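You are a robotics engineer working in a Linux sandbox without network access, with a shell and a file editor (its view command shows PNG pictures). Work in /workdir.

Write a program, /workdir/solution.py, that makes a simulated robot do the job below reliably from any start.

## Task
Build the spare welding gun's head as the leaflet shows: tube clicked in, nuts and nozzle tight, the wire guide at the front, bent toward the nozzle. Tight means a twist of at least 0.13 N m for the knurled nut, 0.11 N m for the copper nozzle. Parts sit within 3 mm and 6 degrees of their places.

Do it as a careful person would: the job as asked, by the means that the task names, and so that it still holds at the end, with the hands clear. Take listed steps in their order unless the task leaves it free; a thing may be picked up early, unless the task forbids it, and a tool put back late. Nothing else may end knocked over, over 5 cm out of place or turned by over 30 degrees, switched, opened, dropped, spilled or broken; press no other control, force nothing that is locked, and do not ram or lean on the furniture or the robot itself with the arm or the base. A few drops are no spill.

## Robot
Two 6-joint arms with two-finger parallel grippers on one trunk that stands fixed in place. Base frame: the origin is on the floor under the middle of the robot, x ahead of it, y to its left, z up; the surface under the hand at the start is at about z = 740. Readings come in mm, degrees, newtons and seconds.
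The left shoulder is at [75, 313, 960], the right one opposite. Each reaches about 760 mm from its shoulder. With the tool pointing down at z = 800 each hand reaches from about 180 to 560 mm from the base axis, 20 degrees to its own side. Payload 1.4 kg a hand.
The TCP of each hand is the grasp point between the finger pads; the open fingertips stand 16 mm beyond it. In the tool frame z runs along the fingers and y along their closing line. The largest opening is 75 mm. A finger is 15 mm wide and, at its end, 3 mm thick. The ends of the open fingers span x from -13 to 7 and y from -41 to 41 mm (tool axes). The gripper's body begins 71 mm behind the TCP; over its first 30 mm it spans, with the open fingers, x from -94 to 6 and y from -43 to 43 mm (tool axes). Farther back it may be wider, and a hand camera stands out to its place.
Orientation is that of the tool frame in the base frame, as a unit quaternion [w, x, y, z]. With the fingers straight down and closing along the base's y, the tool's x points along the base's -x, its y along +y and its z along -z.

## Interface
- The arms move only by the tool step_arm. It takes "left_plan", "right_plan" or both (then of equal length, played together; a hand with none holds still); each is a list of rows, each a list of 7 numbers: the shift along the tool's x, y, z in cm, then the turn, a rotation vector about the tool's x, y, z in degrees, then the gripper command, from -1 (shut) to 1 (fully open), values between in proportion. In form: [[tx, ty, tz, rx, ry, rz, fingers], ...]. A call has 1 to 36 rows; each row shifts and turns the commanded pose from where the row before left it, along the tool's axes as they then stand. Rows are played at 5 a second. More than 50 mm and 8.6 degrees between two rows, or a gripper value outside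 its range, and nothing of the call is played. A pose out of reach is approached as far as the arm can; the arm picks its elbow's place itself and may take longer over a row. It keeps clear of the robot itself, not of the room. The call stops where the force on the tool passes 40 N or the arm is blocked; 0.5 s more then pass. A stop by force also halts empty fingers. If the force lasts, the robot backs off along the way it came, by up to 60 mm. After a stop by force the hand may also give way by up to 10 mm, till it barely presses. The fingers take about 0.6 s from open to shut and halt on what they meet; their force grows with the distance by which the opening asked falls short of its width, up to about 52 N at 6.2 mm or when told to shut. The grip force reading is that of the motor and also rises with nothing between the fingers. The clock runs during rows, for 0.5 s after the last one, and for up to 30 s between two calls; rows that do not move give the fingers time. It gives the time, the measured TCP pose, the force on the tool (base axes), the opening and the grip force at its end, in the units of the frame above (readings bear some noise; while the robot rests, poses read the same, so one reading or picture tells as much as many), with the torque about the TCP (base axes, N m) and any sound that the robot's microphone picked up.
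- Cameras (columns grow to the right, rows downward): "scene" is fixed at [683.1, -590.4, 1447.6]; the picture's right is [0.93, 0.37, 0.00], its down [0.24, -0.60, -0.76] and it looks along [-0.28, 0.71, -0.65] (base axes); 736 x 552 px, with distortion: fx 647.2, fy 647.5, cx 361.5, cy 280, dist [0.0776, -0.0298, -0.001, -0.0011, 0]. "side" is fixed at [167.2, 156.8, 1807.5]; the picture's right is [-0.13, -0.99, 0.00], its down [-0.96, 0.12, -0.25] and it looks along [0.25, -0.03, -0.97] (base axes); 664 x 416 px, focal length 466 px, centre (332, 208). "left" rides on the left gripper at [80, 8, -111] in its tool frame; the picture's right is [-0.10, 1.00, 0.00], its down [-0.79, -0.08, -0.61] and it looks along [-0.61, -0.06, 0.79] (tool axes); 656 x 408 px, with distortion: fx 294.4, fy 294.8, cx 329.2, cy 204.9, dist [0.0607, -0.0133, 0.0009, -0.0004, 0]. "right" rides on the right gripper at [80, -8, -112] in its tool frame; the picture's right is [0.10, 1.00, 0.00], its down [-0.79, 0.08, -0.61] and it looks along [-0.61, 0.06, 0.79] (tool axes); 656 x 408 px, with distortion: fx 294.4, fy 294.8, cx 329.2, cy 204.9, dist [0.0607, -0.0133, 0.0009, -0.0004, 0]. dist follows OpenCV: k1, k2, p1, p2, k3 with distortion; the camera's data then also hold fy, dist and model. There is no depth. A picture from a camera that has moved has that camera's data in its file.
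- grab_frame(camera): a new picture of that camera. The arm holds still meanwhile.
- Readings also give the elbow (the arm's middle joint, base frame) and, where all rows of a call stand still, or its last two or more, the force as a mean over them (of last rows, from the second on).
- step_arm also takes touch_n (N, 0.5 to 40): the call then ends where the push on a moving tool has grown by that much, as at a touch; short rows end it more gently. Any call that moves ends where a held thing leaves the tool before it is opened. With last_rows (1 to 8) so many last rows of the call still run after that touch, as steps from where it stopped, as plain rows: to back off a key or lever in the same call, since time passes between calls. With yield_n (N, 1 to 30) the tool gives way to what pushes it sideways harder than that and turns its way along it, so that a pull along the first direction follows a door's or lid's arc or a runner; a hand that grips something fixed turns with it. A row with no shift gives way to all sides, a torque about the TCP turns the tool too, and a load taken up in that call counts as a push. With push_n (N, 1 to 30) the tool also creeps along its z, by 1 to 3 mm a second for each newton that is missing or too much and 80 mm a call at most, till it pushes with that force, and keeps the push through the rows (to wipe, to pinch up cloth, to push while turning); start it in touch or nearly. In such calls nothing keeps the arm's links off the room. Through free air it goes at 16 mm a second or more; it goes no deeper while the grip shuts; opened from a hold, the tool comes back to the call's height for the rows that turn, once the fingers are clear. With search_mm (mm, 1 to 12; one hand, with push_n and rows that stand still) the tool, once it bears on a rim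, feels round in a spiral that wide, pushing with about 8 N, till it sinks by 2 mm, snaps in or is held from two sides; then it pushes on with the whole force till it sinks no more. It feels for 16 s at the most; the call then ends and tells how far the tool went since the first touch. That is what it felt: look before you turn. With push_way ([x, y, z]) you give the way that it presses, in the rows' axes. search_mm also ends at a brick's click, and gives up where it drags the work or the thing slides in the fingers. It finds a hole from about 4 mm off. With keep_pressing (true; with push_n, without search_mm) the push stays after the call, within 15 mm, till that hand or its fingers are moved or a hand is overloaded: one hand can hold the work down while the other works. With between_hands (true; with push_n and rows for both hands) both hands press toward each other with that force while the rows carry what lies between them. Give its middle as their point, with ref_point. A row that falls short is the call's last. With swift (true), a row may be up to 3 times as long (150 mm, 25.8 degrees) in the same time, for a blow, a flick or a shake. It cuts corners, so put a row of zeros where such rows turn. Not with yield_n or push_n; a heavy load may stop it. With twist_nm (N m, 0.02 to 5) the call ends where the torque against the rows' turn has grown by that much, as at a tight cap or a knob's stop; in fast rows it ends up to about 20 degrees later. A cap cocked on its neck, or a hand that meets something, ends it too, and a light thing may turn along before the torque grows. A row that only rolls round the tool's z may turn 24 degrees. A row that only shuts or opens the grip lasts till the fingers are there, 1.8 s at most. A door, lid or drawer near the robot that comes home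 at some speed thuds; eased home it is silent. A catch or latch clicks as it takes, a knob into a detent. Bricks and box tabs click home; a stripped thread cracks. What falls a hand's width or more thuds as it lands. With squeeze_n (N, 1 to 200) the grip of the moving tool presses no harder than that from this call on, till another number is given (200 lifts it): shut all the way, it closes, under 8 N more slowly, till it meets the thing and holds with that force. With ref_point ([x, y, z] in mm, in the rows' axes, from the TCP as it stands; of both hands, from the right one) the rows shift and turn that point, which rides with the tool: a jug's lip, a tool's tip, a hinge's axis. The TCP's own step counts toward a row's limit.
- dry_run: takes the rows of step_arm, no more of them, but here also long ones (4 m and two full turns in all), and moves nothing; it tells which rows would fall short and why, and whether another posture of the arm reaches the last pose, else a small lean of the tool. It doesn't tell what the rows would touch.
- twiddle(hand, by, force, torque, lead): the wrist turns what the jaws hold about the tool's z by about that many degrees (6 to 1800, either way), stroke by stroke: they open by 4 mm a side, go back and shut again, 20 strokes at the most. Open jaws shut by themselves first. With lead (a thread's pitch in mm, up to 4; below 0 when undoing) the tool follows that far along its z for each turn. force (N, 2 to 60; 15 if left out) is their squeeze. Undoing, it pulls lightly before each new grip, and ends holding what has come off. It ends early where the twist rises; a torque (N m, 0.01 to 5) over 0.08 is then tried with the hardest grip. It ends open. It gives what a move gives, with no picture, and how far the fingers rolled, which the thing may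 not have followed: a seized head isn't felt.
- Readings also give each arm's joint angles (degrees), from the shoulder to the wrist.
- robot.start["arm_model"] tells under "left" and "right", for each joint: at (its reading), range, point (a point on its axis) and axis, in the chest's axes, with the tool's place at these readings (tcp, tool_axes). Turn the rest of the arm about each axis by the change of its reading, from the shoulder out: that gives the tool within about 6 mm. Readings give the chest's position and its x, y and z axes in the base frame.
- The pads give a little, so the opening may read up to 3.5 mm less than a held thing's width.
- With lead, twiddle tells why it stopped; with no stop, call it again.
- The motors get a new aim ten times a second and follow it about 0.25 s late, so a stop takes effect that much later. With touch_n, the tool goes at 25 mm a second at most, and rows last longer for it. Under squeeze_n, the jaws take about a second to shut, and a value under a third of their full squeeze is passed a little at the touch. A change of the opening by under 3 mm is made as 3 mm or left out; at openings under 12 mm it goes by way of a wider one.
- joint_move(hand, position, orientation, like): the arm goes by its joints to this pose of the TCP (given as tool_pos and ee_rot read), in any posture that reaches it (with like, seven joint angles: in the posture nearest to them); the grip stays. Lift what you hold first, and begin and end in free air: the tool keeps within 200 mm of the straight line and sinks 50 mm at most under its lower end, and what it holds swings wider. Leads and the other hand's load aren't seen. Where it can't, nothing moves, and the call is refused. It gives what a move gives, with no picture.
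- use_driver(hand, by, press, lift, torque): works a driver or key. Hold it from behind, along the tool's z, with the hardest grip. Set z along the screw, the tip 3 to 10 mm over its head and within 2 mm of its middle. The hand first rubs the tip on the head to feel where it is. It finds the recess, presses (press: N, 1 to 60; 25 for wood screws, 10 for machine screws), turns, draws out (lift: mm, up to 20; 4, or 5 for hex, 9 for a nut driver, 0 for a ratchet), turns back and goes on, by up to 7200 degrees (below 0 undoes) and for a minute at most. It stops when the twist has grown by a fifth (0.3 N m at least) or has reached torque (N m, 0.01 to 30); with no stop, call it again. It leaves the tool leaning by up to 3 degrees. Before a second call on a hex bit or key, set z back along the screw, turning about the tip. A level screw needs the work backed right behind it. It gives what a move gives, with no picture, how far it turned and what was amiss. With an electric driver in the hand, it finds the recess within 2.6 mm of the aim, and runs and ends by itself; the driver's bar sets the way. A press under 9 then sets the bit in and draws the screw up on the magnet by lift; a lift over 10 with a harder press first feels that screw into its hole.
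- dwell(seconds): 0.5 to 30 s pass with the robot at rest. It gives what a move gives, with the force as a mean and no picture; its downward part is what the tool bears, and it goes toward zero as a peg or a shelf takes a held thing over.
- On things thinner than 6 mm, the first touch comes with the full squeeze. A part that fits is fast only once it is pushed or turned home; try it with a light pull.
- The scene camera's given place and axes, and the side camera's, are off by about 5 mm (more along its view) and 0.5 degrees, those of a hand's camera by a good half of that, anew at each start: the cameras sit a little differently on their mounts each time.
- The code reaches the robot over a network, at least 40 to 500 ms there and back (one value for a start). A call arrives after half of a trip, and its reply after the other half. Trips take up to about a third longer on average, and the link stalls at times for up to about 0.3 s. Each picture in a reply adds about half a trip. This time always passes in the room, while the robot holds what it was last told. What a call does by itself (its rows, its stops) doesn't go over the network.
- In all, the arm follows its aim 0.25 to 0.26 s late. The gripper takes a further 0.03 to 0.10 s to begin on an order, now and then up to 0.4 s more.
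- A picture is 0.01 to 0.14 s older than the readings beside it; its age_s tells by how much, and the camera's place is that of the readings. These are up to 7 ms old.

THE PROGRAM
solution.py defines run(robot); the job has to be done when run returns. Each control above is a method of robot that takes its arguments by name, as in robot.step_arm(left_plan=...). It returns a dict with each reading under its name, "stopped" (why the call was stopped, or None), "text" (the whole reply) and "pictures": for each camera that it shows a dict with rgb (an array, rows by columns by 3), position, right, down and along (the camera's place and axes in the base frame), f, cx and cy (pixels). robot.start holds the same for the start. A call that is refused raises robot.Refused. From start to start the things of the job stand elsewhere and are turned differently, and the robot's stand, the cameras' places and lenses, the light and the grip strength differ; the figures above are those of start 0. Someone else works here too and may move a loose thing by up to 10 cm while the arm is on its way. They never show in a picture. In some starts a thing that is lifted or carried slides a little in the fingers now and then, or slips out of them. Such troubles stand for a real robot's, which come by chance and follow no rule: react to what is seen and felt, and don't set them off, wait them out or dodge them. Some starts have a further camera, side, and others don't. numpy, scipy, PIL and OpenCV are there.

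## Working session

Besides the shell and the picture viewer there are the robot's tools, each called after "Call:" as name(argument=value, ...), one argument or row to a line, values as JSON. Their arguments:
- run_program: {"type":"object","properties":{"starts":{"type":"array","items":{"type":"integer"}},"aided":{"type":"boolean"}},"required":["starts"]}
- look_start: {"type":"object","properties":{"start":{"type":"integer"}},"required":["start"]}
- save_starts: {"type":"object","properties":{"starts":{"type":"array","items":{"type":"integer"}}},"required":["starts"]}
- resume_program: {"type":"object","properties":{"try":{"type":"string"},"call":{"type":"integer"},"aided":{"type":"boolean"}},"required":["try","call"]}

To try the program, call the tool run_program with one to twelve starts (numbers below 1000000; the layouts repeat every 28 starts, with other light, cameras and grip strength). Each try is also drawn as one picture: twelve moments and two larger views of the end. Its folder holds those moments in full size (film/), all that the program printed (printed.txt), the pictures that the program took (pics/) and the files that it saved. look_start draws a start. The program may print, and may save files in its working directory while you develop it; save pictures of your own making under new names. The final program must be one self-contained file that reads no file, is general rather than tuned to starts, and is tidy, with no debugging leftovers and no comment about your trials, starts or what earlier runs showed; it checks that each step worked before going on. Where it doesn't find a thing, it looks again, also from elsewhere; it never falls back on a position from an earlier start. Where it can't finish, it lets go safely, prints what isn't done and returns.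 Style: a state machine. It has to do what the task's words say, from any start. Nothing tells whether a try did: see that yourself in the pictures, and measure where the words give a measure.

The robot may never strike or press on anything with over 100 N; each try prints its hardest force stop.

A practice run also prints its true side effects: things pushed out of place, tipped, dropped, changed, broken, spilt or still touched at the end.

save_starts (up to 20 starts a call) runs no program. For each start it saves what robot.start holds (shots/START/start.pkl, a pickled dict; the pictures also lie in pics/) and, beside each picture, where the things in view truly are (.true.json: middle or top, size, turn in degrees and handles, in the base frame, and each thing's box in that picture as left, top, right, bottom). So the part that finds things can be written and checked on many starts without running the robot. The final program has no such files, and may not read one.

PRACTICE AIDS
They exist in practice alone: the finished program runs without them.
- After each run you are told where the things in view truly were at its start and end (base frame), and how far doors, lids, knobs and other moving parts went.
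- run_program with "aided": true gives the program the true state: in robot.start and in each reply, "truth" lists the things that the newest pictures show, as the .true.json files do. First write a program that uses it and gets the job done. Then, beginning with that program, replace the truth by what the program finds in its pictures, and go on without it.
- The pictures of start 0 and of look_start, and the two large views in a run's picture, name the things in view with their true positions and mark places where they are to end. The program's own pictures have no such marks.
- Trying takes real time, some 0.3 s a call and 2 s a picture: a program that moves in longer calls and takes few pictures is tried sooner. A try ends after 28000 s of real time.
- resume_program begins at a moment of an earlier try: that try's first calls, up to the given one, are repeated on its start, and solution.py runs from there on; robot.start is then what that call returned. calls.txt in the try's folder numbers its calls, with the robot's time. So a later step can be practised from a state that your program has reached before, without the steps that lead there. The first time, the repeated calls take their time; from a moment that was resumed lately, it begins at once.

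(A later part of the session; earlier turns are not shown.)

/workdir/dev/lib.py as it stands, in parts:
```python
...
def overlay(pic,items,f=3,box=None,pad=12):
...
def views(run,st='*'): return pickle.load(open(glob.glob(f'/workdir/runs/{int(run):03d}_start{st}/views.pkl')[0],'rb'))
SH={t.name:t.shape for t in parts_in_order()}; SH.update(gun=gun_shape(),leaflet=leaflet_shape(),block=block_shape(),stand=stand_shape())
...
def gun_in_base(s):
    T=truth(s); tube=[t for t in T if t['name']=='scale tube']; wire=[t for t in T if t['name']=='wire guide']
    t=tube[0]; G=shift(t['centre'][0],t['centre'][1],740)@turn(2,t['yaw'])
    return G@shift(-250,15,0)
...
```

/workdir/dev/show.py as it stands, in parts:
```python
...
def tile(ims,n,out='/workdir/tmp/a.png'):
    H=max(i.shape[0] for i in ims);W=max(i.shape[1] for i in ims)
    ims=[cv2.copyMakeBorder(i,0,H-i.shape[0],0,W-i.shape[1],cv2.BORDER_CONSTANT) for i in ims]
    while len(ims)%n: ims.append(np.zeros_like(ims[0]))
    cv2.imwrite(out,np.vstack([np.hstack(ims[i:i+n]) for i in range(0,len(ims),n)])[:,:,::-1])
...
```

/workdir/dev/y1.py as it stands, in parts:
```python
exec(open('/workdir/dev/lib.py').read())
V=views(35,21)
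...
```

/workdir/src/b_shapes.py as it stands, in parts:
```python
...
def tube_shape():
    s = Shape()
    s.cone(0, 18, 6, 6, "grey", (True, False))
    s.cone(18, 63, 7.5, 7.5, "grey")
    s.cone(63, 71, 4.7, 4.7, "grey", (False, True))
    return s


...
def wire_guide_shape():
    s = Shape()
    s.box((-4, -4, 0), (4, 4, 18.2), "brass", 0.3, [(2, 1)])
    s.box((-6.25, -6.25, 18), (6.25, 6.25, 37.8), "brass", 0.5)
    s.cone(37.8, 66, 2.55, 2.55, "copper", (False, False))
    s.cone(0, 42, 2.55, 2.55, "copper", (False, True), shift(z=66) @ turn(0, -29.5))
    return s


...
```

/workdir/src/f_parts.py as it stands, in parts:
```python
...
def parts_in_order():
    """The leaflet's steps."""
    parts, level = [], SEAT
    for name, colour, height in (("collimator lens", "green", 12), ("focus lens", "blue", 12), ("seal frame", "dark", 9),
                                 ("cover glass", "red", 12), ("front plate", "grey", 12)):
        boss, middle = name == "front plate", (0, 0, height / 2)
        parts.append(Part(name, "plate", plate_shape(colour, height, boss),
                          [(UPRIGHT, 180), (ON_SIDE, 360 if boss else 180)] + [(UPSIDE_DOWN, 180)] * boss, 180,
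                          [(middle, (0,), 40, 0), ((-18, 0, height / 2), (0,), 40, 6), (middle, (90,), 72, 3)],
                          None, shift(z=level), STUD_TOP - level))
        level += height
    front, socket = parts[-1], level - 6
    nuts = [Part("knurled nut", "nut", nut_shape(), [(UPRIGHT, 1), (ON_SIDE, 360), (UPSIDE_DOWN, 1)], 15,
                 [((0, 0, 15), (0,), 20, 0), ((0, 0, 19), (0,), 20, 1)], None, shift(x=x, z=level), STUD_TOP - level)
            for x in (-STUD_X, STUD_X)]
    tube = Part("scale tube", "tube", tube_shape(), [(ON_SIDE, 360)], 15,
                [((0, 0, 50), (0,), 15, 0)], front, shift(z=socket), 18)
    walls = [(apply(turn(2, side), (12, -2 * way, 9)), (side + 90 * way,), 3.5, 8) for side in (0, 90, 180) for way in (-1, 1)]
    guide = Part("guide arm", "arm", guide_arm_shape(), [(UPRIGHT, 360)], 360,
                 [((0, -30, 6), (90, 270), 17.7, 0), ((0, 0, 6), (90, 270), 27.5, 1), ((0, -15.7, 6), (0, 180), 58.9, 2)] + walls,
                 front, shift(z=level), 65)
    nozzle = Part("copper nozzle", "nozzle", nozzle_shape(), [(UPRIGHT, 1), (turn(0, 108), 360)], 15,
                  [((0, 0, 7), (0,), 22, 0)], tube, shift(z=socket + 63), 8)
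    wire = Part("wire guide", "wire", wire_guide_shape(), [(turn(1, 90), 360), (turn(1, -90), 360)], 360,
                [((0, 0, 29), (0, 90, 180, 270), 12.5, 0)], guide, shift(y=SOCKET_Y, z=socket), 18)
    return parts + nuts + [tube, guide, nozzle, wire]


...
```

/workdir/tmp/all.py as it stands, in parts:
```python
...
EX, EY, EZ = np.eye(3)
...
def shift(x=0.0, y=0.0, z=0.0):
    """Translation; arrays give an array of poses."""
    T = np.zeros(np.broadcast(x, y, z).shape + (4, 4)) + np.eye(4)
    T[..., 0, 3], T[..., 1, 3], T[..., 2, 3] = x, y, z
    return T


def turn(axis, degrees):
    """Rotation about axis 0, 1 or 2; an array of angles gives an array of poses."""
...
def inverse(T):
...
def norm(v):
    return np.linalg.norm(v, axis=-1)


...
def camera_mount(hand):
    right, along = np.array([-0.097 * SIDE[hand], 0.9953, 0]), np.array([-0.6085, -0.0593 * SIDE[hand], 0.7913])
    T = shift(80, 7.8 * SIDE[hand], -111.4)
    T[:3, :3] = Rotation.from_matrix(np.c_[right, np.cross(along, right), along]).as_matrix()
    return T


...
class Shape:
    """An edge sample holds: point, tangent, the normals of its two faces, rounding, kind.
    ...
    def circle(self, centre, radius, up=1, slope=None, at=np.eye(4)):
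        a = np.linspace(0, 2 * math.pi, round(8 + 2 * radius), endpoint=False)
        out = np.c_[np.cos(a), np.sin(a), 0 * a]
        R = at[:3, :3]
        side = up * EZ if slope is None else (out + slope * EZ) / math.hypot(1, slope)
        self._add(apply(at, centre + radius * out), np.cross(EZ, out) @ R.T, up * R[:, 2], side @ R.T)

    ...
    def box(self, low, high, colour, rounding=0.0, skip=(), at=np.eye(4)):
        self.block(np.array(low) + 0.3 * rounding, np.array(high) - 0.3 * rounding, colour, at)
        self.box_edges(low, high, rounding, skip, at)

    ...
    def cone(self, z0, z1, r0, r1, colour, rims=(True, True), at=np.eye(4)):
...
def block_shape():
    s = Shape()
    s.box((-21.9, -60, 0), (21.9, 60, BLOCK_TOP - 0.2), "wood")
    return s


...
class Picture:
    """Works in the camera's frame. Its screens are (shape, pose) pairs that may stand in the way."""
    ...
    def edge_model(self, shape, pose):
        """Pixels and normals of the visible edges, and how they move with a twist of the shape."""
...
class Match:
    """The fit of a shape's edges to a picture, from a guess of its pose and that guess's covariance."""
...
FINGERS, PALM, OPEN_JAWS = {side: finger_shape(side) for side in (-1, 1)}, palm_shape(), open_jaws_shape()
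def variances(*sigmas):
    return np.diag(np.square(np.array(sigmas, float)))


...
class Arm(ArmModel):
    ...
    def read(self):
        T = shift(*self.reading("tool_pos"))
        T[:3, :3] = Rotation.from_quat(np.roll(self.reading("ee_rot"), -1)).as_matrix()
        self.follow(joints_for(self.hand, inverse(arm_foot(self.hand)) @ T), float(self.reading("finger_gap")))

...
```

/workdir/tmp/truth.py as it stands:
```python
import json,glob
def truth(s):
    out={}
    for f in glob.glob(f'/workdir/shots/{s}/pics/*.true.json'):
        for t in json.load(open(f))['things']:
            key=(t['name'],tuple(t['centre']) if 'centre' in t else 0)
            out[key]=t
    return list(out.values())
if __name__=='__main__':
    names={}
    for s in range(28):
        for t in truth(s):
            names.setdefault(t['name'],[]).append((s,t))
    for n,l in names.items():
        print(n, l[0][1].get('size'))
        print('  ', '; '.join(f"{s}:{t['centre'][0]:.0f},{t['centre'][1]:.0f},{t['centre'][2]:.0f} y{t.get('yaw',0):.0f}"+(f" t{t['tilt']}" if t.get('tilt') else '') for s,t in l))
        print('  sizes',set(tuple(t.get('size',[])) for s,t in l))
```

View /workdir/tmp/a.png

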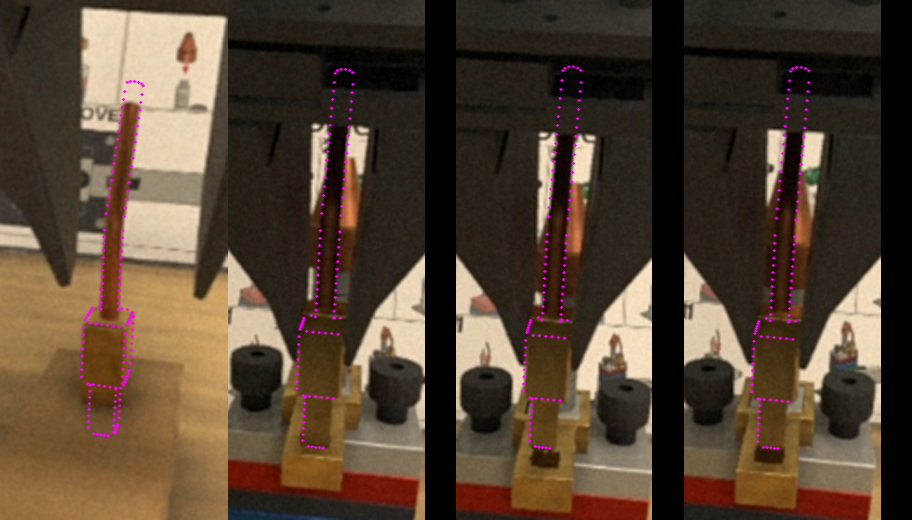

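```bash
cd /workdir; cat > dev/y2.py <<'E'
exec(open('/workdir/dev/lib.py').read())
ims=[]
for run,st in ((35,21),(35,0),(35,3),(35,14)):
    V=views(run,st)
    c=[(f[6],i,f) for i,v in enumerate(V) for f in v['fits'] if f[0]=='wire guide' and norm(f[1][:3,3])<330]
    print(st,[(i,round(f[3],2),int(norm(f[1][:3,3])),f[7][:3].round(0)) for n,i,f in c][:8])
    for n,i,f in sorted(c,key=lambda c:-c[0])[:(1 if st!=21 else 0)]+[x for x in c if st==21 and x[1] in(107,78)]:
        p=Picture(V[i]['data']); P=p.edge_model(SH[f[0]],f[1])[0]; box=(*np.maximum(P.min(0)-14,0).astype(int),*np.minimum(P.max(0)+14,p.size).astype(int))
        p.rgb=np.uint8(np.clip(p.rgb*1.5,0,255))
        ims+=[overlay(p,[(OPEN_JAWS,shift(z=-500))],640,box=box),overlay(p,[(SH[f[0]],f[1])],640,box=box)]
print([i.shape for i in ims])
H=max(i.shape[0] for i in ims); cv2.imwrite('/workdir/tmp/a.png',np.hstack([np.pad(i,((0,H-i.shape[0]),(0,4),(0,0))) for i in ims[:8]])[...,::-1])
E
python dev/y2.py
```

```text
21 [(59, np.float64(0.72), 317, array([-0.,  0., -0.])), (78, np.float64(0.77), 258, array([3., 4., 1.])), (85, np.float64(0.45), 130, array([-2.,  0.,  0.])), (107, np.float64(0.69), 200, array([-5., -3.,  5.])), (108, np.float64(0.73), 162, array([ 0., -7., -1.])), (109, np.float64(0.7), 163, array([ 0., -2.,  1.])), (110, np.float64(0.68), 161, array([ 0., -2.,  3.])), (111, np.float64(0.75), 161, array([-0., -2.,  2.]))]
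0 [(64, np.float64(0.69), 220, array([-0., -0., -0.])), (108, np.float64(0.69), 303, array([-1., -0.,  1.]))]
3 [(83, np.float64(0.69), 221, array([-0., -0., -0.]))]
14 []
[(640, 229, 3), (640, 229, 3), (640, 187, 3), (640, 187, 3), (640, 346, 3), (640, 346, 3), (640, 375, 3), (640, 375, 3)]
```

View /workdir/tmp/a.png

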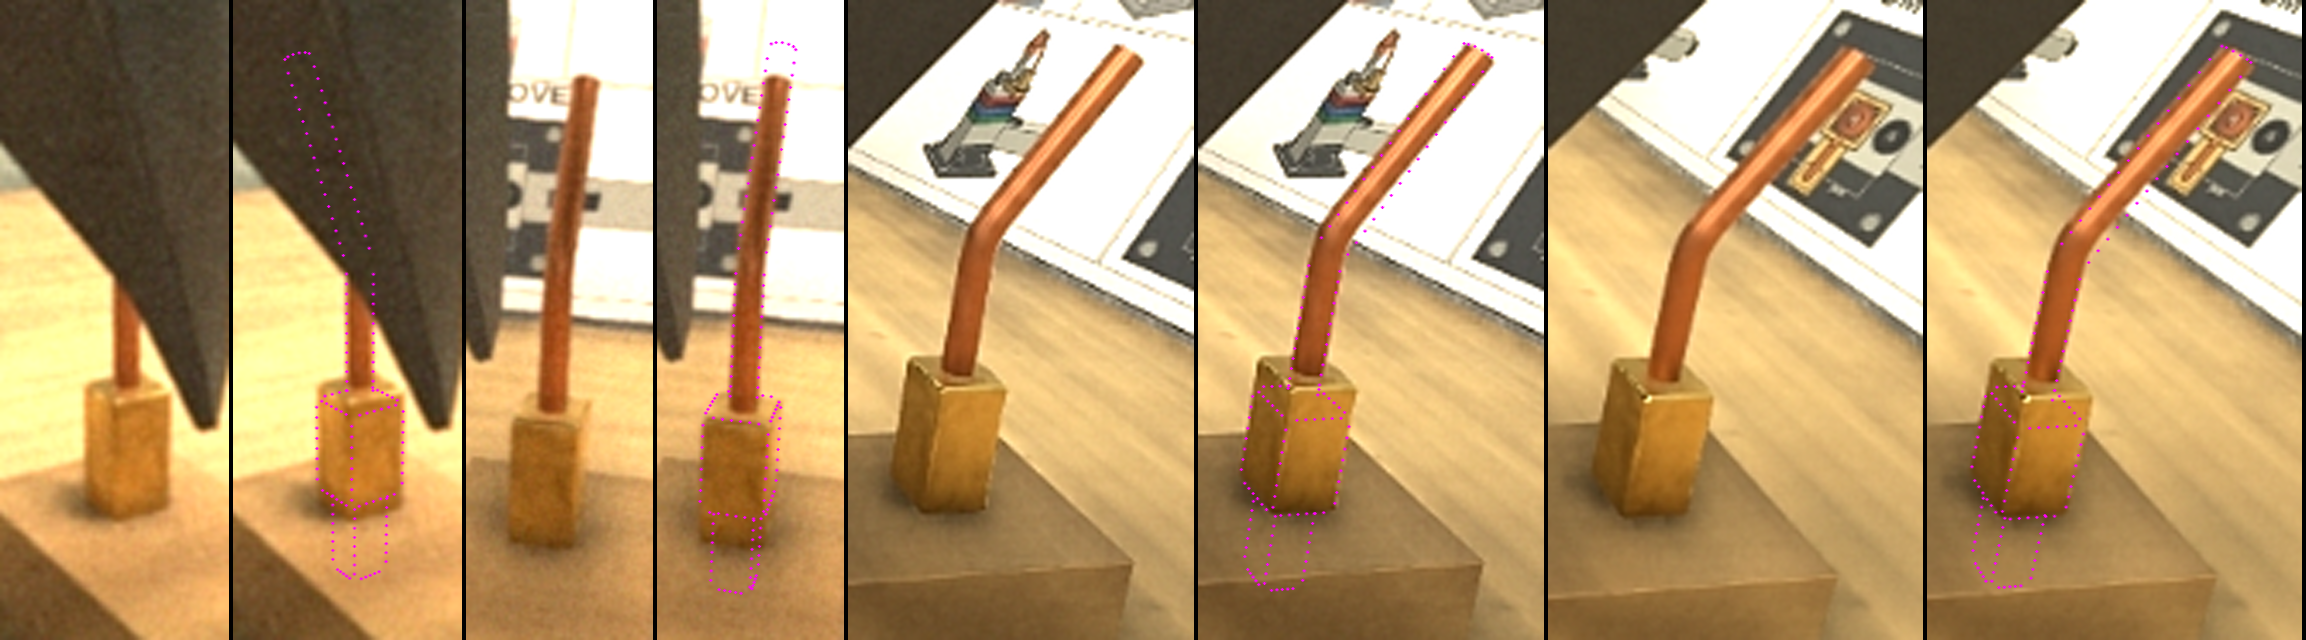

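```bash
cd /workdir; cat > dev/y3.py <<'E'
exec(open('/workdir/dev/lib.py').read())
print([{k:v for k,v in t.items() if k not in('box',)} for t in truth(0) if t['name']=='wire guide'])
def wire(peg=4,pl=18,half=6.25,top=43,rd=.8,bend=68,ang=33,L=40,r=2.55):
    s=Shape(); s.box((-peg,-peg,18-pl),(peg,peg,18.2),"brass",0.3,[(2,1)]); s.box((-half,-half,18),(half,half,top),"brass",rd)
    s.cone(top,bend,r,r,"copper",(False,False)); s.cone(0,L,r,r,"copper",(False,True),shift(z=bend)@turn(0,-ang)); return s
items=[]
for run,st,idx in ((35,0,(64,108)),(35,3,(83,)),(35,21,(107,59,109,111,114))):
    V=views(run,st)
    for i in idx:
        f=[f for f in V[i]['fits'] if f[0]=='wire guide'][-1]; p=Picture(V[i]['data']); pose=f[1]
        if i==107: pose=pose@shift(z=-5)
        held=st==21 and i>107
        tool=inverse(camera_mount('right'))
        if held: p.screens=[(PALM,tool)]+[(FINGERS[sd],tool@shift(y=sd*6)) for sd in (-1,1)]
        else: p.screens=[(block_shape(),pose@shift(0,-35,-8))]
        items.append([p,pose,held])
def score(kw,update=False):
    sh=wire(**kw); tot=[]
    for it in items:
        m=Match(it[0],sh,it[1],variances(1,1,1.5,1,1,1.5)); tot.append(m.quality)
        if update: it[1]=m.pose
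    return np.array(tot)
kw=dict(peg=4,pl=18,half=6.25,top=43,bend=68,ang=33,L=40,r=2.55)
print(score(dict(top=37.8,rd=.5,bend=66,ang=29.5,L=42)))
for rnd,sc in enumerate((1,.6,.35)):
    print(score(kw,True),kw)
    for k,d in (('top',1.5),('bend',2.5),('ang',2.5),('L',2.5),('half',.3),('r',.2),('pl',1.5),('peg',.3)):
        xs=kw[k]+d*sc*np.arange(-2,3); ss=[score({**kw,k:x}).mean() for x in xs]; kw[k]=round(float(xs[np.argmax(ss)]),2)
print(score(kw,True),kw)
sh=wire(**kw); print(np.ptp(sh.corners,axis=0))
ims=[]
for p,pose,held in items:
    p.rgb=np.uint8(np.clip(p.rgb*1.5,0,255)); ims.append(overlay(p,[(sh,pose)],600))
H=max(i.shape[0] for i in ims); cv2.imwrite('/workdir/tmp/a.png',np.hstack([np.pad(i,((0,H-i.shape[0]),(0,4),(0,0))) for i in ims[:8]])[...,::-1])
E
OMP_NUM_THREADS=1 python dev/y3.py
```

```text
[{'name': 'wire guide', 'centre': [561.0, -182.0, 800.0], 'size': [13.0, 30.0, 104.0], 'yaw': -90.0, 'tilt': 0, 'foot_top_z': [748.0, 852.0]}]
[0.7  0.7  0.69 0.73 0.76 0.69 0.74 0.75]
[0.83 0.78 0.79 0.77 0.81 0.75 0.8  0.82] {'peg': 4, 'pl': 18, 'half': 6.25, 'top': 43, 'bend': 68, 'ang': 33, 'L': 40, 'r': 2.55}
[0.83 0.8  0.82 0.8  0.83 0.77 0.83 0.83] {'peg': 4.3, 'pl': 16.5, 'half': 6.25, 'top': 44.5, 'bend': 68.0, 'ang': 30.5, 'L': 40.0, 'r': 2.75}
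[0.85 0.8  0.85 0.79 0.85 0.78 0.85 0.84] {'peg': 3.94, 'pl': 17.4, 'half': 6.43, 'top': 43.6, 'bend': 68.0, 'ang': 30.5, 'L': 40.0, 'r': 2.75}
[0.86 0.82 0.84 0.79 0.83 0.78 0.86 0.84] {'peg': 3.83, 'pl': 16.35, 'half': 6.43, 'top': 43.6, 'bend': 68.88, 'ang': 32.25, 'L': 40.0, 'r': 2.82}
[ 12.38  29.92 102.47]
```

View /workdir/tmp/a.png

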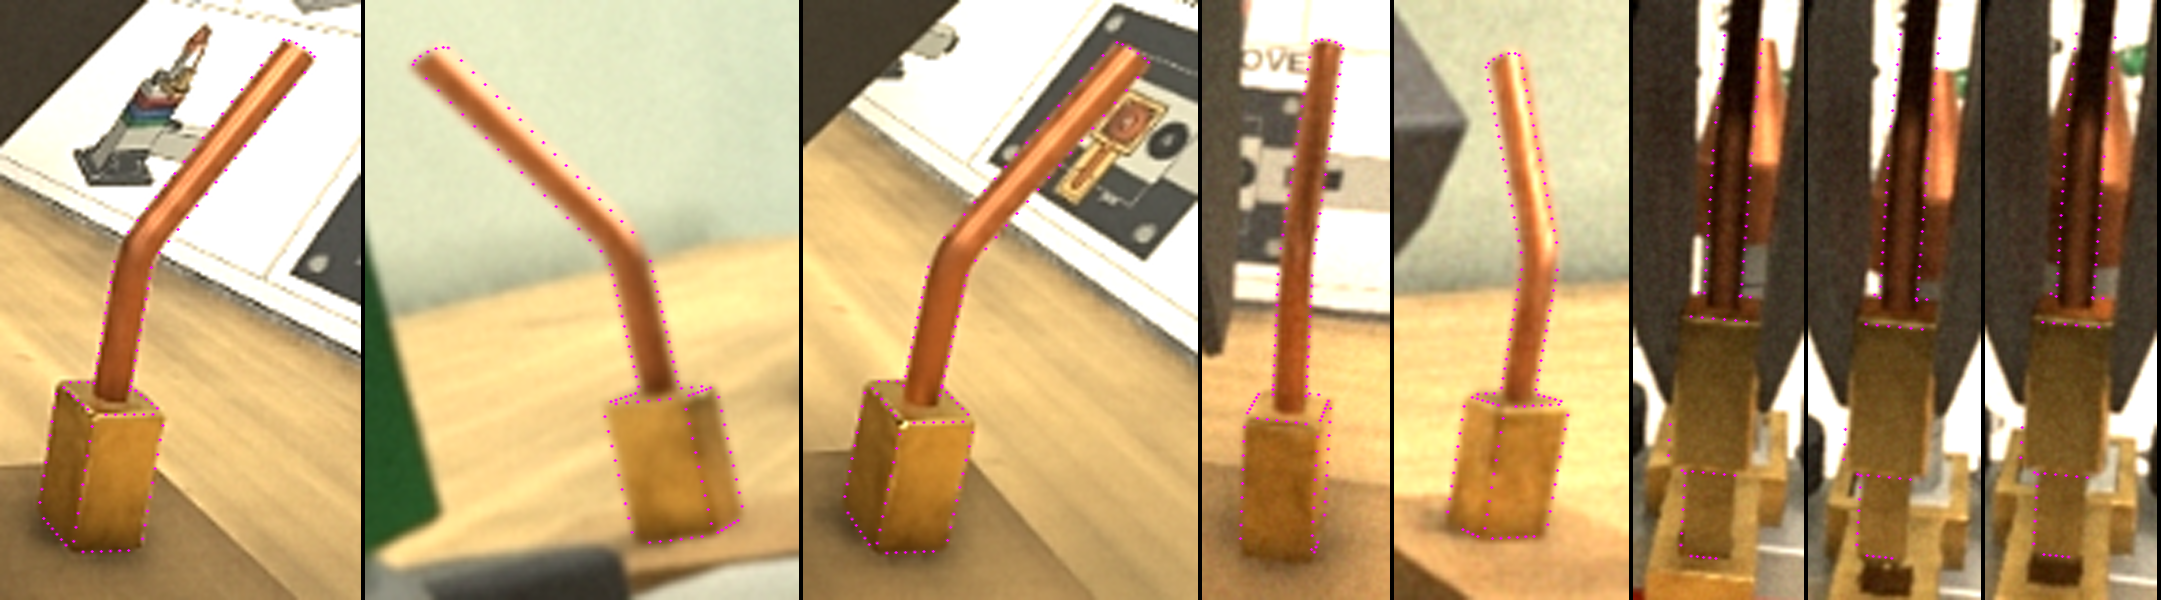

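```bash
cd /workdir; python - <<'E'
s=open('src/b_shapes.py').read()
a=s.index('    s.box((-4, -4, 0), (4, 4, 18.2)'); b=s.index('    return s',a)
s=s[:a]+'''    s.box((-3.9, -3.9, 0.8), (3.9, 3.9, 18.2), "brass", 0.3, [(2, 1)])
    s.box((-6.45, -6.45, 18), (6.45, 6.45, 43.8), "brass", 0.8)
    s.cone(43.8, 69, 2.8, 2.8, "copper", (False, False))
    s.cone(0, 40, 2.8, 2.8, "copper", (False, True), shift(z=69) @ turn(0, -32))
'''+s[b:]
open('src/b_shapes.py','w').write(s)
s=open('src/f_parts.py').read().replace("((0, 0, 29), (0, 90, 180, 270), 12.5, 0)","((0, 0, 32), (0, 90, 180, 270), 13, 0)"); open('src/f_parts.py','w').write(s)
E
cat > dev/y4.py <<'E'
exec(open('/workdir/dev/lib.py').read())
print([(t['name'],t['size']) for t in truth(1) if t['name'] in('scale tube','copper nozzle','knurled nut')])
ims=[]
for st,name,idx in ((21,'scale tube',(78,80,84,89,94)),(0,'scale tube',None),(3,'scale tube',(83,85)),(21,'copper nozzle',(91,94,104,106))):
    V=views(35,st)
    if idx is None: idx=[i for i,v in enumerate(V) if any(f[0]==name and norm(f[1][:3,3])<260 for f in v['fits'])]; print(idx); idx=[idx[0],idx[-8]]
    for i in idx:
        f=[f for f in V[i]['fits'] if f[0]==name]
        if not f: continue
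        f=f[-1]; p=Picture(V[i]['data']); p.rgb=np.uint8(np.clip(p.rgb*1.3,0,255)); print(st,i,round(f[3],2),f[7].round(1)); ims.append(overlay(p,[(SH[name],f[1])],400,pad=10))
def row(ims):
    H=max(i.shape[0] for i in ims); r=np.hstack([np.pad(i,((0,H-i.shape[0]),(0,4),(0,0))) for i in ims]); return r
r=[row(ims[:9]),row(ims[9:])]; W=max(x.shape[1] for x in r)
cv2.imwrite('/workdir/tmp/a.png',np.vstack([np.pad(x,((0,4),(0,W-x.shape[1]),(0,0))) for x in r])[...,::-1])
E
OMP_NUM_THREADS=1 python dev/y4.py
```

```text
[('knurled nut', [20.0, 20.0, 21.0]), ('knurled nut', [20.0, 20.0, 21.0]), ('scale tube', [15.0, 15.0, 71.0]), ('copper nozzle', [22.0, 22.0, 36.0])]
21 78 0.82 [ 2.8 -0.3 -0.2 -0.2  0.1 -0. ]
21 80 0.73 [-1.  -1.2 -0.2 -1.2  1.1  0. ]
21 84 0.71 [ 0.2  0.8 -0.3 -0.3  1.2  0. ]
21 89 0.83 [-0.2  0.  -0.  -0.   0.2  0. ]
21 94 0.76 [ 0.1  0.1  0.  -0.1 -0.1 -0. ]
[64, 65, 66, 67, 68, 69, 70, 71, 72, 73, 74, 75, 76, 77, 78, 79, 80, 81, 82, 83, 84, 85, 88, 89, 91, 92, 93, 94, 95, 96, 97, 98, 99, 100, 101, 102, 103, 104, 105, 106, 107, 108, 109, 110, 111]
0 64 0.83 [ 0.  -0.   0.2  0.1 -0.4 -0.1]
0 104 0.4 [ 0.2  1.7 -0.9  1.3 -0.   0. ]
3 83 0.75 [ 1.  -0.3  0.4 -0.  -0.6 -0.1]
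3 85 0.72 [-0.1  0.1 -0.1  0.   0.  -0. ]
21 91 0.82 [-0.4  0.7  0.  -0.4  0.2  0.1]
21 94 0.76 [-0.7 -0.4  0.2 -0.5  0.5  0. ]
21 104 0.79 [-1.4 -0.   5.3  0.3  0.3  0. ]
21 106 0.78 [ 0.1 -0.8  0.4  0.5  0.2 -0. ]
```

View /workdir/tmp/a.png

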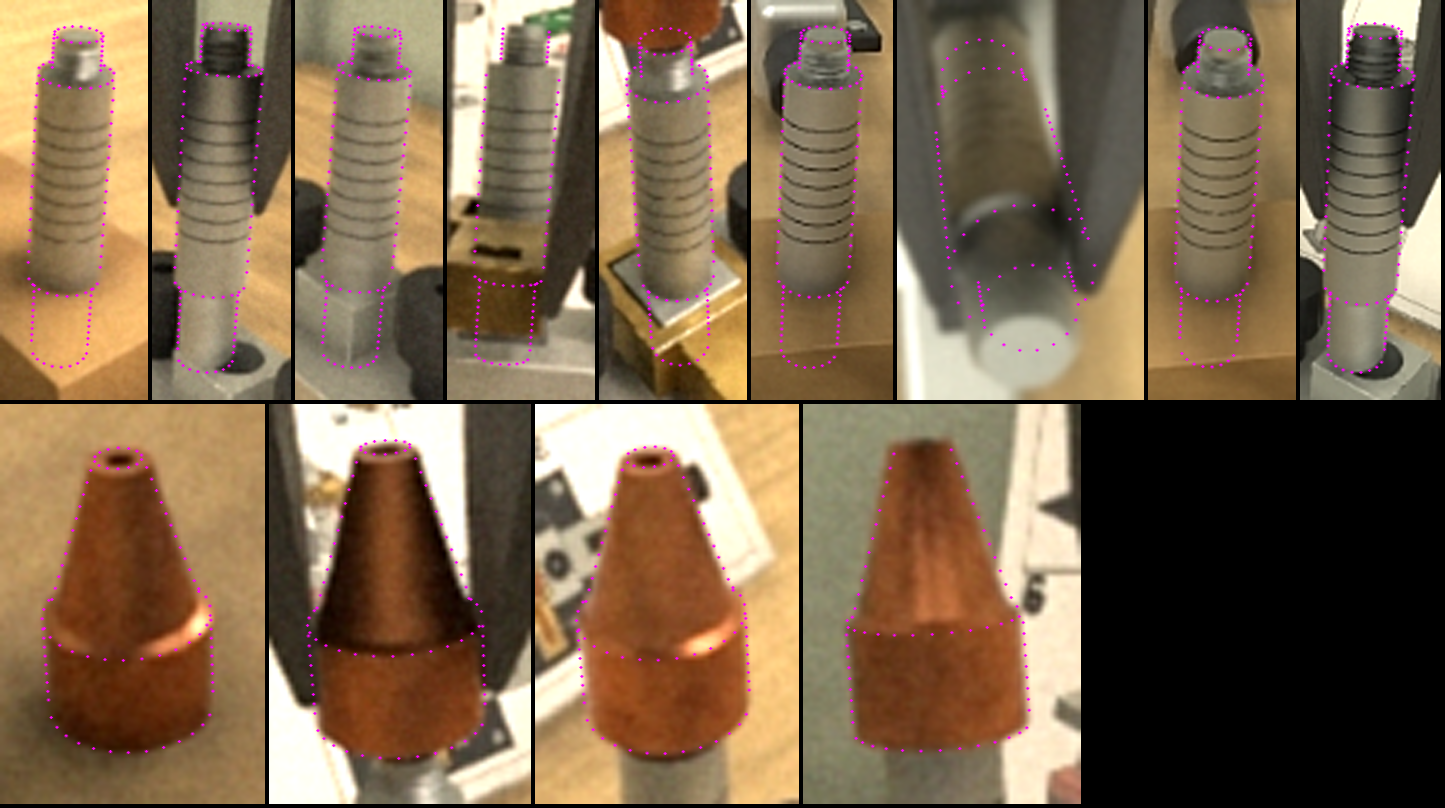

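```bash
cd /workdir; cat > dev/y5.py <<'E'
exec(open('/workdir/dev/lib.py').read())
items=[]
for st,idx in ((21,(78,80,84,94)),(0,(64,)),(3,(83,85))):
    V=views(35,st)
    for i in idx:
        f=[f for f in V[i]['fits'] if f[0]=='scale tube'][-1]; items.append((Picture(V[i]['data']),f[1]))
def tube(z0,d,n=6,rt=4.7):
    s=Shape(); s.cone(0,18,6,6,"grey",(True,False)); s.cone(18,63,7.5,7.5,"grey"); s.cone(63,71,rt,rt,"grey",(False,True))
    for k in range(n): s.circle((z0+k*d)*EZ,7.5,0,0)
    return s
def sc(sh): return np.array([Match(p,sh,M,variances(.5,.5,.5,.5,.5,.5)).quality for p,M in items])
print(sc(tube(0,0,0)))
for d in (4.5,5,5.5): print(d,[(z0,round(sc(tube(z0,d)).mean(),3)) for z0 in np.arange(28,33.1,.5)])
print([(rt,round(sc(tube(30,5,0,rt)).mean(),3)) for rt in (4.1,4.3,4.5,4.7,4.9)])
E
OMP_NUM_THREADS=1 python dev/y5.py | sed 's/np.float64//g'; grep -h "inspect" runs/03[3-5]_start*/trace.txt | sed -E 's/.*\] v[0-9]+ //; s/ \[.*//' | awk '{k=$1; for(i=1;i<=NF;i++) if($i ~ /^q/){q[k]=q[k]" "substr($i,3)"/"substr($(i+1),3)}} END{for(k in q) print k,q[k]}' | cut -c1-330
```

```text
[0.67 0.71 0.6  0.66 0.68 0.68 0.71]
4.5 [((28.0), (0.688)), ((28.5), (0.696)), ((29.0), (0.697)), ((29.5), (0.681)), ((30.0), (0.65)), ((30.5), (0.642)), ((31.0), (0.646)), ((31.5), (0.661)), ((32.0), (0.68)), ((32.5), (0.696)), ((33.0), (0.694))]
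5 [((28.0), (0.65)), ((28.5), (0.665)), ((29.0), (0.679)), ((29.5), (0.683)), ((30.0), (0.681)), ((30.5), (0.663)), ((31.0), (0.648)), ((31.5), (0.63)), ((32.0), (0.624)), ((32.5), (0.628)), ((33.0), (0.645))]
5.5 [((28.0), (0.642)), ((28.5), (0.65)), ((29.0), (0.653)), ((29.5), (0.643)), ((30.0), (0.636)), ((30.5), (0.631)), ((31.0), (0.638)), ((31.5), (0.638)), ((32.0), (0.629)), ((32.5), (0.648)), ((33.0), (0.652))]
[(4.1, (0.669)), (4.3, (0.679)), (4.5, (0.68)), (4.7, (0.672)), (4.9, (0.663))]
scal  .68/.98 .55/.95 .55/.93 .71/.94 .56/.96
fron  .78/.82 .87/.67 .82/.93 .87/.75 .76/.81 .87/.67 .83/.93 .86/.74
coll  .84/.82 .87/.89 .86/.82 .88/.91 .76/.81 .88/.89 .87/.81 .88/.91
guid  .83/.52
cove  .87/.77 .87/.81 .87/.76 .88/.75 .87/.76 .87/.77 .88/.75 .88/.78
knur  .77/.97 .80/.95 .71/.94 .74/.89 .69/.96 .71/.91 .71/.95 .68/.95 .77/.98 .80/.97 .78/.96 .78/.99 .77/.97 .79/.98 .80/.98 .79/.98 .77/.98 .84/.97 .79/.94 .78/.95 .78/.90 .79/.96 .81/.93 .79/.93 .78/.92 .79/.98 .79/.97 .78/.99 .76/.97 .74/.99 .80/.96 .77/.97 .81/.97 .80/.97 .78/.93 .73/.95 .66/.00 .77/.97 .72/.96 .76/.90 .88/
focu  .87/.81 .88/.78 .87/.79 .87/.86 .87/.83 .88/.79 .86/.80 .88/.86
wire  .68/.33
copp  .79/.92 .78/.88
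seal  .71/.95 .86/.98 .83/.96 .83/.95 .74/.94 .85/.97 .83/.95 .83/.94
```

```bash
cd /workdir; sed -i 's/s.cone(63, 71, 4.7, 4.7/s.cone(63, 71, 4.45, 4.45/' src/b_shapes.py; sed -n 84,112p runs/035_start3/trace.txt | cut -c1-170; sed -n 122,135p runs/035_start3/trace.txt | cut -c1-170; echo; awk '/checkpoint 4 /,0' runs/035_start14/trace.txt | head -24 | cut -c1-200
```

```text
== checkpoint 4 call 140 t=211.5 real=282
[140] t=212 NEXT_PART front plate
[140] t=212 PLAN front plate
  left width 40 open 58 skew 0.0 tilt 30->30 tcp [-8.7 0.0 19.3] FIT at [-169.9 43.7 -0.3] lean 0
[140] t=212 APPROACH front plate
   v39 gun q0.84 c0.96 n34; fron q0.84 c0.93 n153; knur q0.76 c0.98 n78
[142] t=218 TAKE front plate
[150] t=228 FIT front plate
  [154] hover  off [-0.6 -0.2 -2.9] rot [-0.6 0.4 0.1] lead [2.7 0.8 4.5] F [0.6 0.7 -0.1] v41 fron q0.86 c0.66 n133 [498.0, 18.0, 897.0] yaw 90.0 tilt 1 z [885.0, 910.0]
  [156] hover  off [-0.9 -0.0 -1.5] rot [-0.4 0.3 -0.1] lead [3.1 0.7 7.8] F [3.0 -1.2 -0.1] v42 fron q0.85 c0.66 n133 [498.0, 18.0, 899.0] yaw 90.0 tilt 1 z [886.0, 911.
  [158] hover  off [-0.5 0.3 5.2] rot [-0.1 0.1 0.0] lead [3.1 0.5 5.1] F [3.7 -1.4 -0.1] v43 fron q0.87 c0.67 n133 [498.0, 18.0, 905.0] yaw 90.0 tilt 0 z [893.0, 917.0]
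  [159] land   off [0.1 -0.2 -5.0] rot [-0.1 0.1 0.0] lead [3.1 0.7 5.1] F [2.5 -0.3 -0.9] 
  [160] lower  off [-1.4 0.2 11.1] rot [4.4 -3.2 0.0] lead [-0.5 -4.7 -5.7] F [2.2 -0.6 2.1] 
  [161] lower  off [-0.9 0.4 2.6] rot [5.4 -4.6 0.6] lead [-1.4 -5.0 2.8] F [2.2 -1.5 -1.0] 
  [162] lower  off [0.9 0.1 7.0] rot [0.2 -0.9 0.2] lead [2.9 0.8 -1.7] F [-3.0 2.7 -0.8] 
  [163] lower  off [1.3 -0.7 9.0] rot [4.8 3.5 0.9] lead [7.8 -4.0 -3.9] F [9.5 -1.6 2.3] 
  [164] lower  off [1.0 -0.1 8.6] rot [-4.6 4.0 0.9] lead [8.0 6.3 -3.4] F [2.1 0.8 3.0] 
  [165] lower  off [-0.1 0.2 9.8] rot [5.5 -4.9 0.9] lead [-2.1 -4.7 -4.5] F [1.3 -0.4 2.5] 
  [166] lower  off [-1.7 1.1 8.6] rot [-4.0 -4.3 0.6] lead [-0.7 5.2 -3.4] F [2.0 -1.7 1.8] 
  [167] lower  off [1.6 -0.8 7.7] rot [4.7 3.5 1.0] lead [7.5 -3.9 -2.6] F [2.8 3.0 1.3] 
  [168] lower  off [1.0 -0.1 8.5] rot [-4.7 4.1 0.8] lead [7.8 6.2 -3.4] F [-4.5 3.9 -0.8] 
  [169] lower  off [0.1 0.2 10.0] rot [5.5 -4.9 0.9] lead [-2.3 -4.7 -4.7] F [3.0 -0.7 1.9] 
  [170] lower  off [-1.7 1.3 8.2] rot [-4.2 -4.3 0.6] lead [-0.7 5.0 -3.0] F [0.3 -0.6 2.3] 
  [171] lower  off [1.5 -0.7 8.1] rot [4.8 3.6 0.8] lead [7.5 -4.0 -3.0] F [3.0 1.5 2.2] 
  [172] lower  off [1.1 0.0 8.3] rot [-4.8 4.0 0.9] lead [7.8 6.1 -3.2] F [-7.6 5.1 -0.4] 
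  [173] lower  off [-0.7 0.6 9.7] rot [5.3 -4.9 1.0] lead [-1.5 -5.2 -4.3] F [2.8 -0.1 0.5] 
  [174] lower  off [-1.7 1.3 8.3] rot [-4.1 -4.2 0.6] lead [-0.7 5.0 -3.1] F [0.4 -1.4 2.5] 
  [175] lower  off [1.7 -0.8 7.8] rot [4.8 3.5 0.8] lead [7.4 -3.9 -2.7] F [1.6 2.3 1.5] 
  [176] lower  off [1.3 0.1 8.9] rot [-4.7 3.8 0.8] lead [7.7 6.0 -3.8] F [3.0 0.9 2.7] 
[187] t=354 SET_DOWN front plate
[193] t=363 PLAN front plate
  left width 40 open 58 skew 0.0 tilt 30->30 tcp [-8.7 0.0 19.3] FIT at [-145.0 -120.0 -0.1] lean 0
[193] t=363 APPROACH front plate
   v45 gun q0.87 c0.49 n80; fron q0.84 c0.75 n153; knur q0.82 c0.53 n91; knur q0.82 c0.72 n86; guid q0.84 c0.62 n163; copp q0.87 c0.85 n86
[195] t=366 TAKE front plate
[202] t=374 FIT front plate
  [206] hover  off [-1.0 -0.2 -2.2] rot [-0.3 0.3 0.1] lead [2.6 1.0 5.0] F [1.9 -1.8 -0.4] v47 fron q0.87 c0.65 n133 [498.0, 18.0, 898.0] yaw 90.0 tilt 1 z [886.0, 910.0
  [208] hover  off [-0.2 0.6 4.8] rot [-0.1 0.2 0.2] lead [2.5 0.4 2.6] F [2.9 -2.1 0.2] v48 fron q0.87 c0.67 n134 [498.0, 18.0, 905.0] yaw 90.0 tilt 0 z [892.0, 917.0]
  [209] land   off [-0.0 -0.4 -8.6] rot [-0.3 0.3 0.1] lead [2.6 1.2 6.1] F [2.4 -1.5 0.1] 
  [210] lower  off [-1.5 1.1 1.6] rot [4.0 -2.4 0.1] lead [-1.1 -5.1 1.1] F [2.5 -1.9 -0.3] 
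  [211] lower  off [0.0 -0.7 2.2] rot [0.2 -0.3 -0.0] lead [2.9 1.7 0.4] F [-6.6 3.4 -2.0] 
[212] t=391 CHECK front plate
  inspect [-0.3 0.1 -0.1 -0.1 -0.3 -0.1] v49 fron q0.86 c0.74 n145 [498.0, 18.0, 879.0] yaw 90.0 tilt 0 z [867.0, 891.0]

== checkpoint 4 call 135 t=226.1 real=286
[135] t=226 NEXT_PART front plate
[135] t=226 PLAN front plate
  left width 40 open 58 skew 0.0 tilt 40->40 tcp [-11.8 0.0 18.6] FIT at [-311.9 26.0 -0.2] lean 0
[135] t=226 APPROACH front plate
   v37 gun q0.81 c0.29 n42; fron q0.83 c0.93 n147
[138] t=234 TAKE front plate
[146] t=243 FIT front plate
  [150] hover  off [-2.1 0.0 0.1] rot [-0.5 0.5 -0.1] lead [5.0 -0.5 9.0] F [-7.8 4.4 -2.6] v39 fron q0.87 c0.63 n112 [498.0, -80.0, 900.0] yaw 90.0 tilt 1 z [888.0, 913.0]
  [152] hover  off [-0.7 -1.2 -0.4] rot [-0.5 0.2 -0.1] lead [4.5 0.9 11.5] F [3.8 -2.0 -0.1] v40 fron q0.87 c0.65 n112 [497.0, -81.0, 900.0] yaw 90.0 tilt 1 z [888.0, 912.0]
  [154] hover  off [0.6 -0.8 6.3] rot [-0.1 -0.2 0.1] lead [3.9 1.4 8.3] F [5.1 -3.2 -0.4] v41 fron q0.87 c0.64 n112 [497.0, -82.0, 907.0] yaw 90.0 tilt 0 z [894.0, 919.0]
  [156] hover  off [0.5 -0.5 3.2] rot [-0.3 -0.1 -0.2] lead [3.9 0.7 10.0] F [4.4 -2.7 0.2] v42 fron q0.87 c0.64 n112 [497.0, -83.0, 903.0] yaw 90.0 tilt 0 z [891.0, 915.0]
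  [157] land   off [1.0 -0.7 -4.7] rot [-0.2 -0.2 -0.1] lead [3.1 2.1 9.6] F [3.3 -1.0 -0.8] 
  [158] lower  off [-1.5 0.0 7.7] rot [3.5 -3.1 -0.2] lead [0.5 -3.3 2.8] F [1.4 -1.2 0.1] 
  [159] lower  off [0.2 -0.5 5.2] rot [5.4 -4.9 0.4] lead [-1.2 -2.9 5.2] F [3.6 -2.5 -1.0] 
  [160] lower  off [-0.2 0.3 6.2] rot [0.1 -0.5 0.2] lead [4.6 1.6 3.8] F [-9.6 6.7 -2.1] 
  [161] lower  off [1.7 -1.0 6.1] rot [4.6 3.3 0.7] lead [8.6 -2.9 3.8] F [5.1 -0.2 1.5] 
  [162] lower  off [4.7 5.5 0.8] rot [-3.2 2.2 0.5] lead [2.4 -2.7 7.7] F [-1.8 1.8 0.9] 
[163] t=279 CHECK front plate
  inspect [-0.0 0.6 -12.7 -2.6 1.5 0.5] v43 fron q0.87 c0.67 n109 [498.0, -82.0, 879.0] yaw 91.0 tilt 0 z [867.0, 891.0]
[164] TROUBLE the front plate does not sit in its place
[164] t=279 RECOVER front plate
[167] t=285 PLAN front plate
  right width 40 open 58 skew 0.0 tilt 32->30 tcp [1.7 -0.0 5.0] FIT at [-0.0 0.6 114.3] lean 3
```

```bash
cd /workdir; for f in runs/035_start{0,21,14,3}/trace.txt; do awk '/checkpoint 5 /{exit} / FIT /{printf "\n%s: ", $4} /hover/{printf "h"} /land/{printf " L "} /lower/{gsub(/[\[\]]/,"",$6); printf "%s ", $6}' $f; echo; done | cut -c1-200; cat dev/ledge.py | head -30
```

```text
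open: 
collimator: hh L h L 4.9 2.0 3.2 3.3 3.2 3.0 
open: 
focus: hh L 4.4 4.4 6.7 0.9 5.2 7.3 6.4 5.6 
open: 
seal: hhhh L hhhh L 4.4 3.1 5.1 5.7 
open: 
cover: hhh L 8.7 -0.6 0.7 3.0 
open: 
front: hh L hh L 2.8 2.5 

open: 
collimator: h L 2.1 -1.6 0.8 0.6 1.0 3.0 
open: 
focus: hhhh L hh L h L hh L 3.9 0.7 1.8 3.5 4.7 
open: 
seal: hhhh L hhhh L 4.2 2.3 4.0 5.3 
open: 
cover: hhh L 3.5 3.7 4.9 
open: 
front: hhh L 1.1 2.4 

open: 
collimator: hh L -2.6 -2.1 -0.7 -0.3 2.7 
open: 
focus: hhh L 0.5 0.3 2.7 2.4 2.1 
open: 
seal: hhh L 1.9 0.7 5.3 4.0 
open: 
cover: hhhh L h L 2.3 1.0 2.8 
open: 
front: hhhh L 7.7 5.2 6.2 6.1 0.8 
open: 

open: 
collimator: hhh L hh L 2.0 0.8 3.6 4.4 3.3 3.0 
open: 
focus: hhhh L 6.4 4.9 4.6 7.6 2.2 0.3 2.8 
open: 
seal: hhh L 5.4 5.4 6.9 3.6 5.6 
open: 
cover: hhh L 4.3 2.5 5.2 
open: 
front: hhh L 11.1 2.6 7.0 9.0 8.6 9.8 8.6 7.7 8.5 10.0 8.2 8.1 8.3 9.7 8.3 7.8 8.9 10.1 8.9 7.8 8.6 9.8 8.1 8.2 
open: 
front: hh L 1.6 2.2 
def _lower(self,floor,ledge=0):
    rng=np.random.default_rng(int(abs(self.arm.q[0])*1000)); arm=self.arm
    near=sorted(range(4),key=lambda k:DIAGONALS[k]@(self.move.goal[:2,3]-arm.home[:2]))
    for trial in range(20):
        bias=rng.normal(0,[.6,.6,.3]); sp=rng.normal(0,.5,2)
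        off=(3,7)[trial%2]; tilt=(2.5,3.5,4.5)[trial%3]; k=rng.integers(4); c=DIAGONALS[near[k]]
        def st(h,c,off,tilt,yaw=0): return (h,sp+off*c,bias+[-tilt*c[1],tilt*c[0],yaw])
        h0=self.offset[2]
        self.slide(st(h0,c,off,tilt),st(ledge-8,c,off,tilt),pace=3,spin=2)
        rot=untwist(self.part.pose@inverse(self.move.goal))[3:]
        res=[self.offset[2]-ledge]; F=arm.reading('wrist_force')[2]
        for n in range(8):
            if res[-1]<-2.5: break
            c=DIAGONALS[near[(k+n)%4]]
            self.slide(*[st(ledge-7,c,off,t,y) for t,y in ((1.5,0),(2.2,1),(3,-1),(3.8,1),(4.6,-1),(5.4,1))],pace=5,spin=1.2)
            res.append(self.offset[2]-ledge)
        say(f"LEDGE off {off} tilt {tilt} corner {k} h0 {h0-ledge:.1f} rot {f1(rot)} F {F} res {f1(res)}")
        h=ledge+1
        for n in range(5):
            self.slide((h,),pace=5)
            if self.offset[2]>ledge+1.5: break
            h+=max(2,ledge+3-self.offset[2])
        if self.offset[2]>ledge+7.5: self.enter(self.part.rise,7)
    raise SystemExit
Fitting.lower=_lower
def run(robot):
    job=Job(robot)
    try: drive(job,job.survey)
    except SystemExit: pass
```

```bash
cd /workdir; python - <<'E'
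exec(open('/workdir/dev/lib.py').read())
V=views(35,14); v=V[43]
print([(f[0][:5],bool(f[2]),round(float(f[3]),2),f[6],f[7].round(1)) for f in v['fits']])
p=Picture(v['data']); f=v['fits'][-1]; P=p.edge_model(SH[f[0]],f[1])[0]; box=(*np.maximum(P.min(0)-50,0).astype(int),*np.minimum(P.max(0)+50,p.size).astype(int))
tile([overlay(p,[(SH[f[0]],f[1])],600,box=box),overlay(p,[(SH[g[0]],g[1]) for g in v['fits'][:-1]],600,box=box)],2)
E
```

```text
[('gun', False, 0.29, 48, array([ 1.3,  2.4, -1.1, -0.1, -0.2, -0. ])), ('colli', True, 0.84, 36, array([-3.1, -0.7, -1.5, -0.9,  0.1,  0.8])), ('focus', False, 0.57, 36, array([-1.9, -0.2,  1.3, -0.5,  0.1,  0.5])), ('seal ', False, 0.63, 34, array([-1. ,  0.2,  1.4, -0.2, -0. ,  0. ])), ('cover', True, 0.84, 34, array([-0.6,  0.7,  0.9, -1.4,  0.3,  0.6])), ('front', True, 0.87, 109, array([  0.1,   0.6, -12.8,  -2.7,   1.5,   0.5]))]
```

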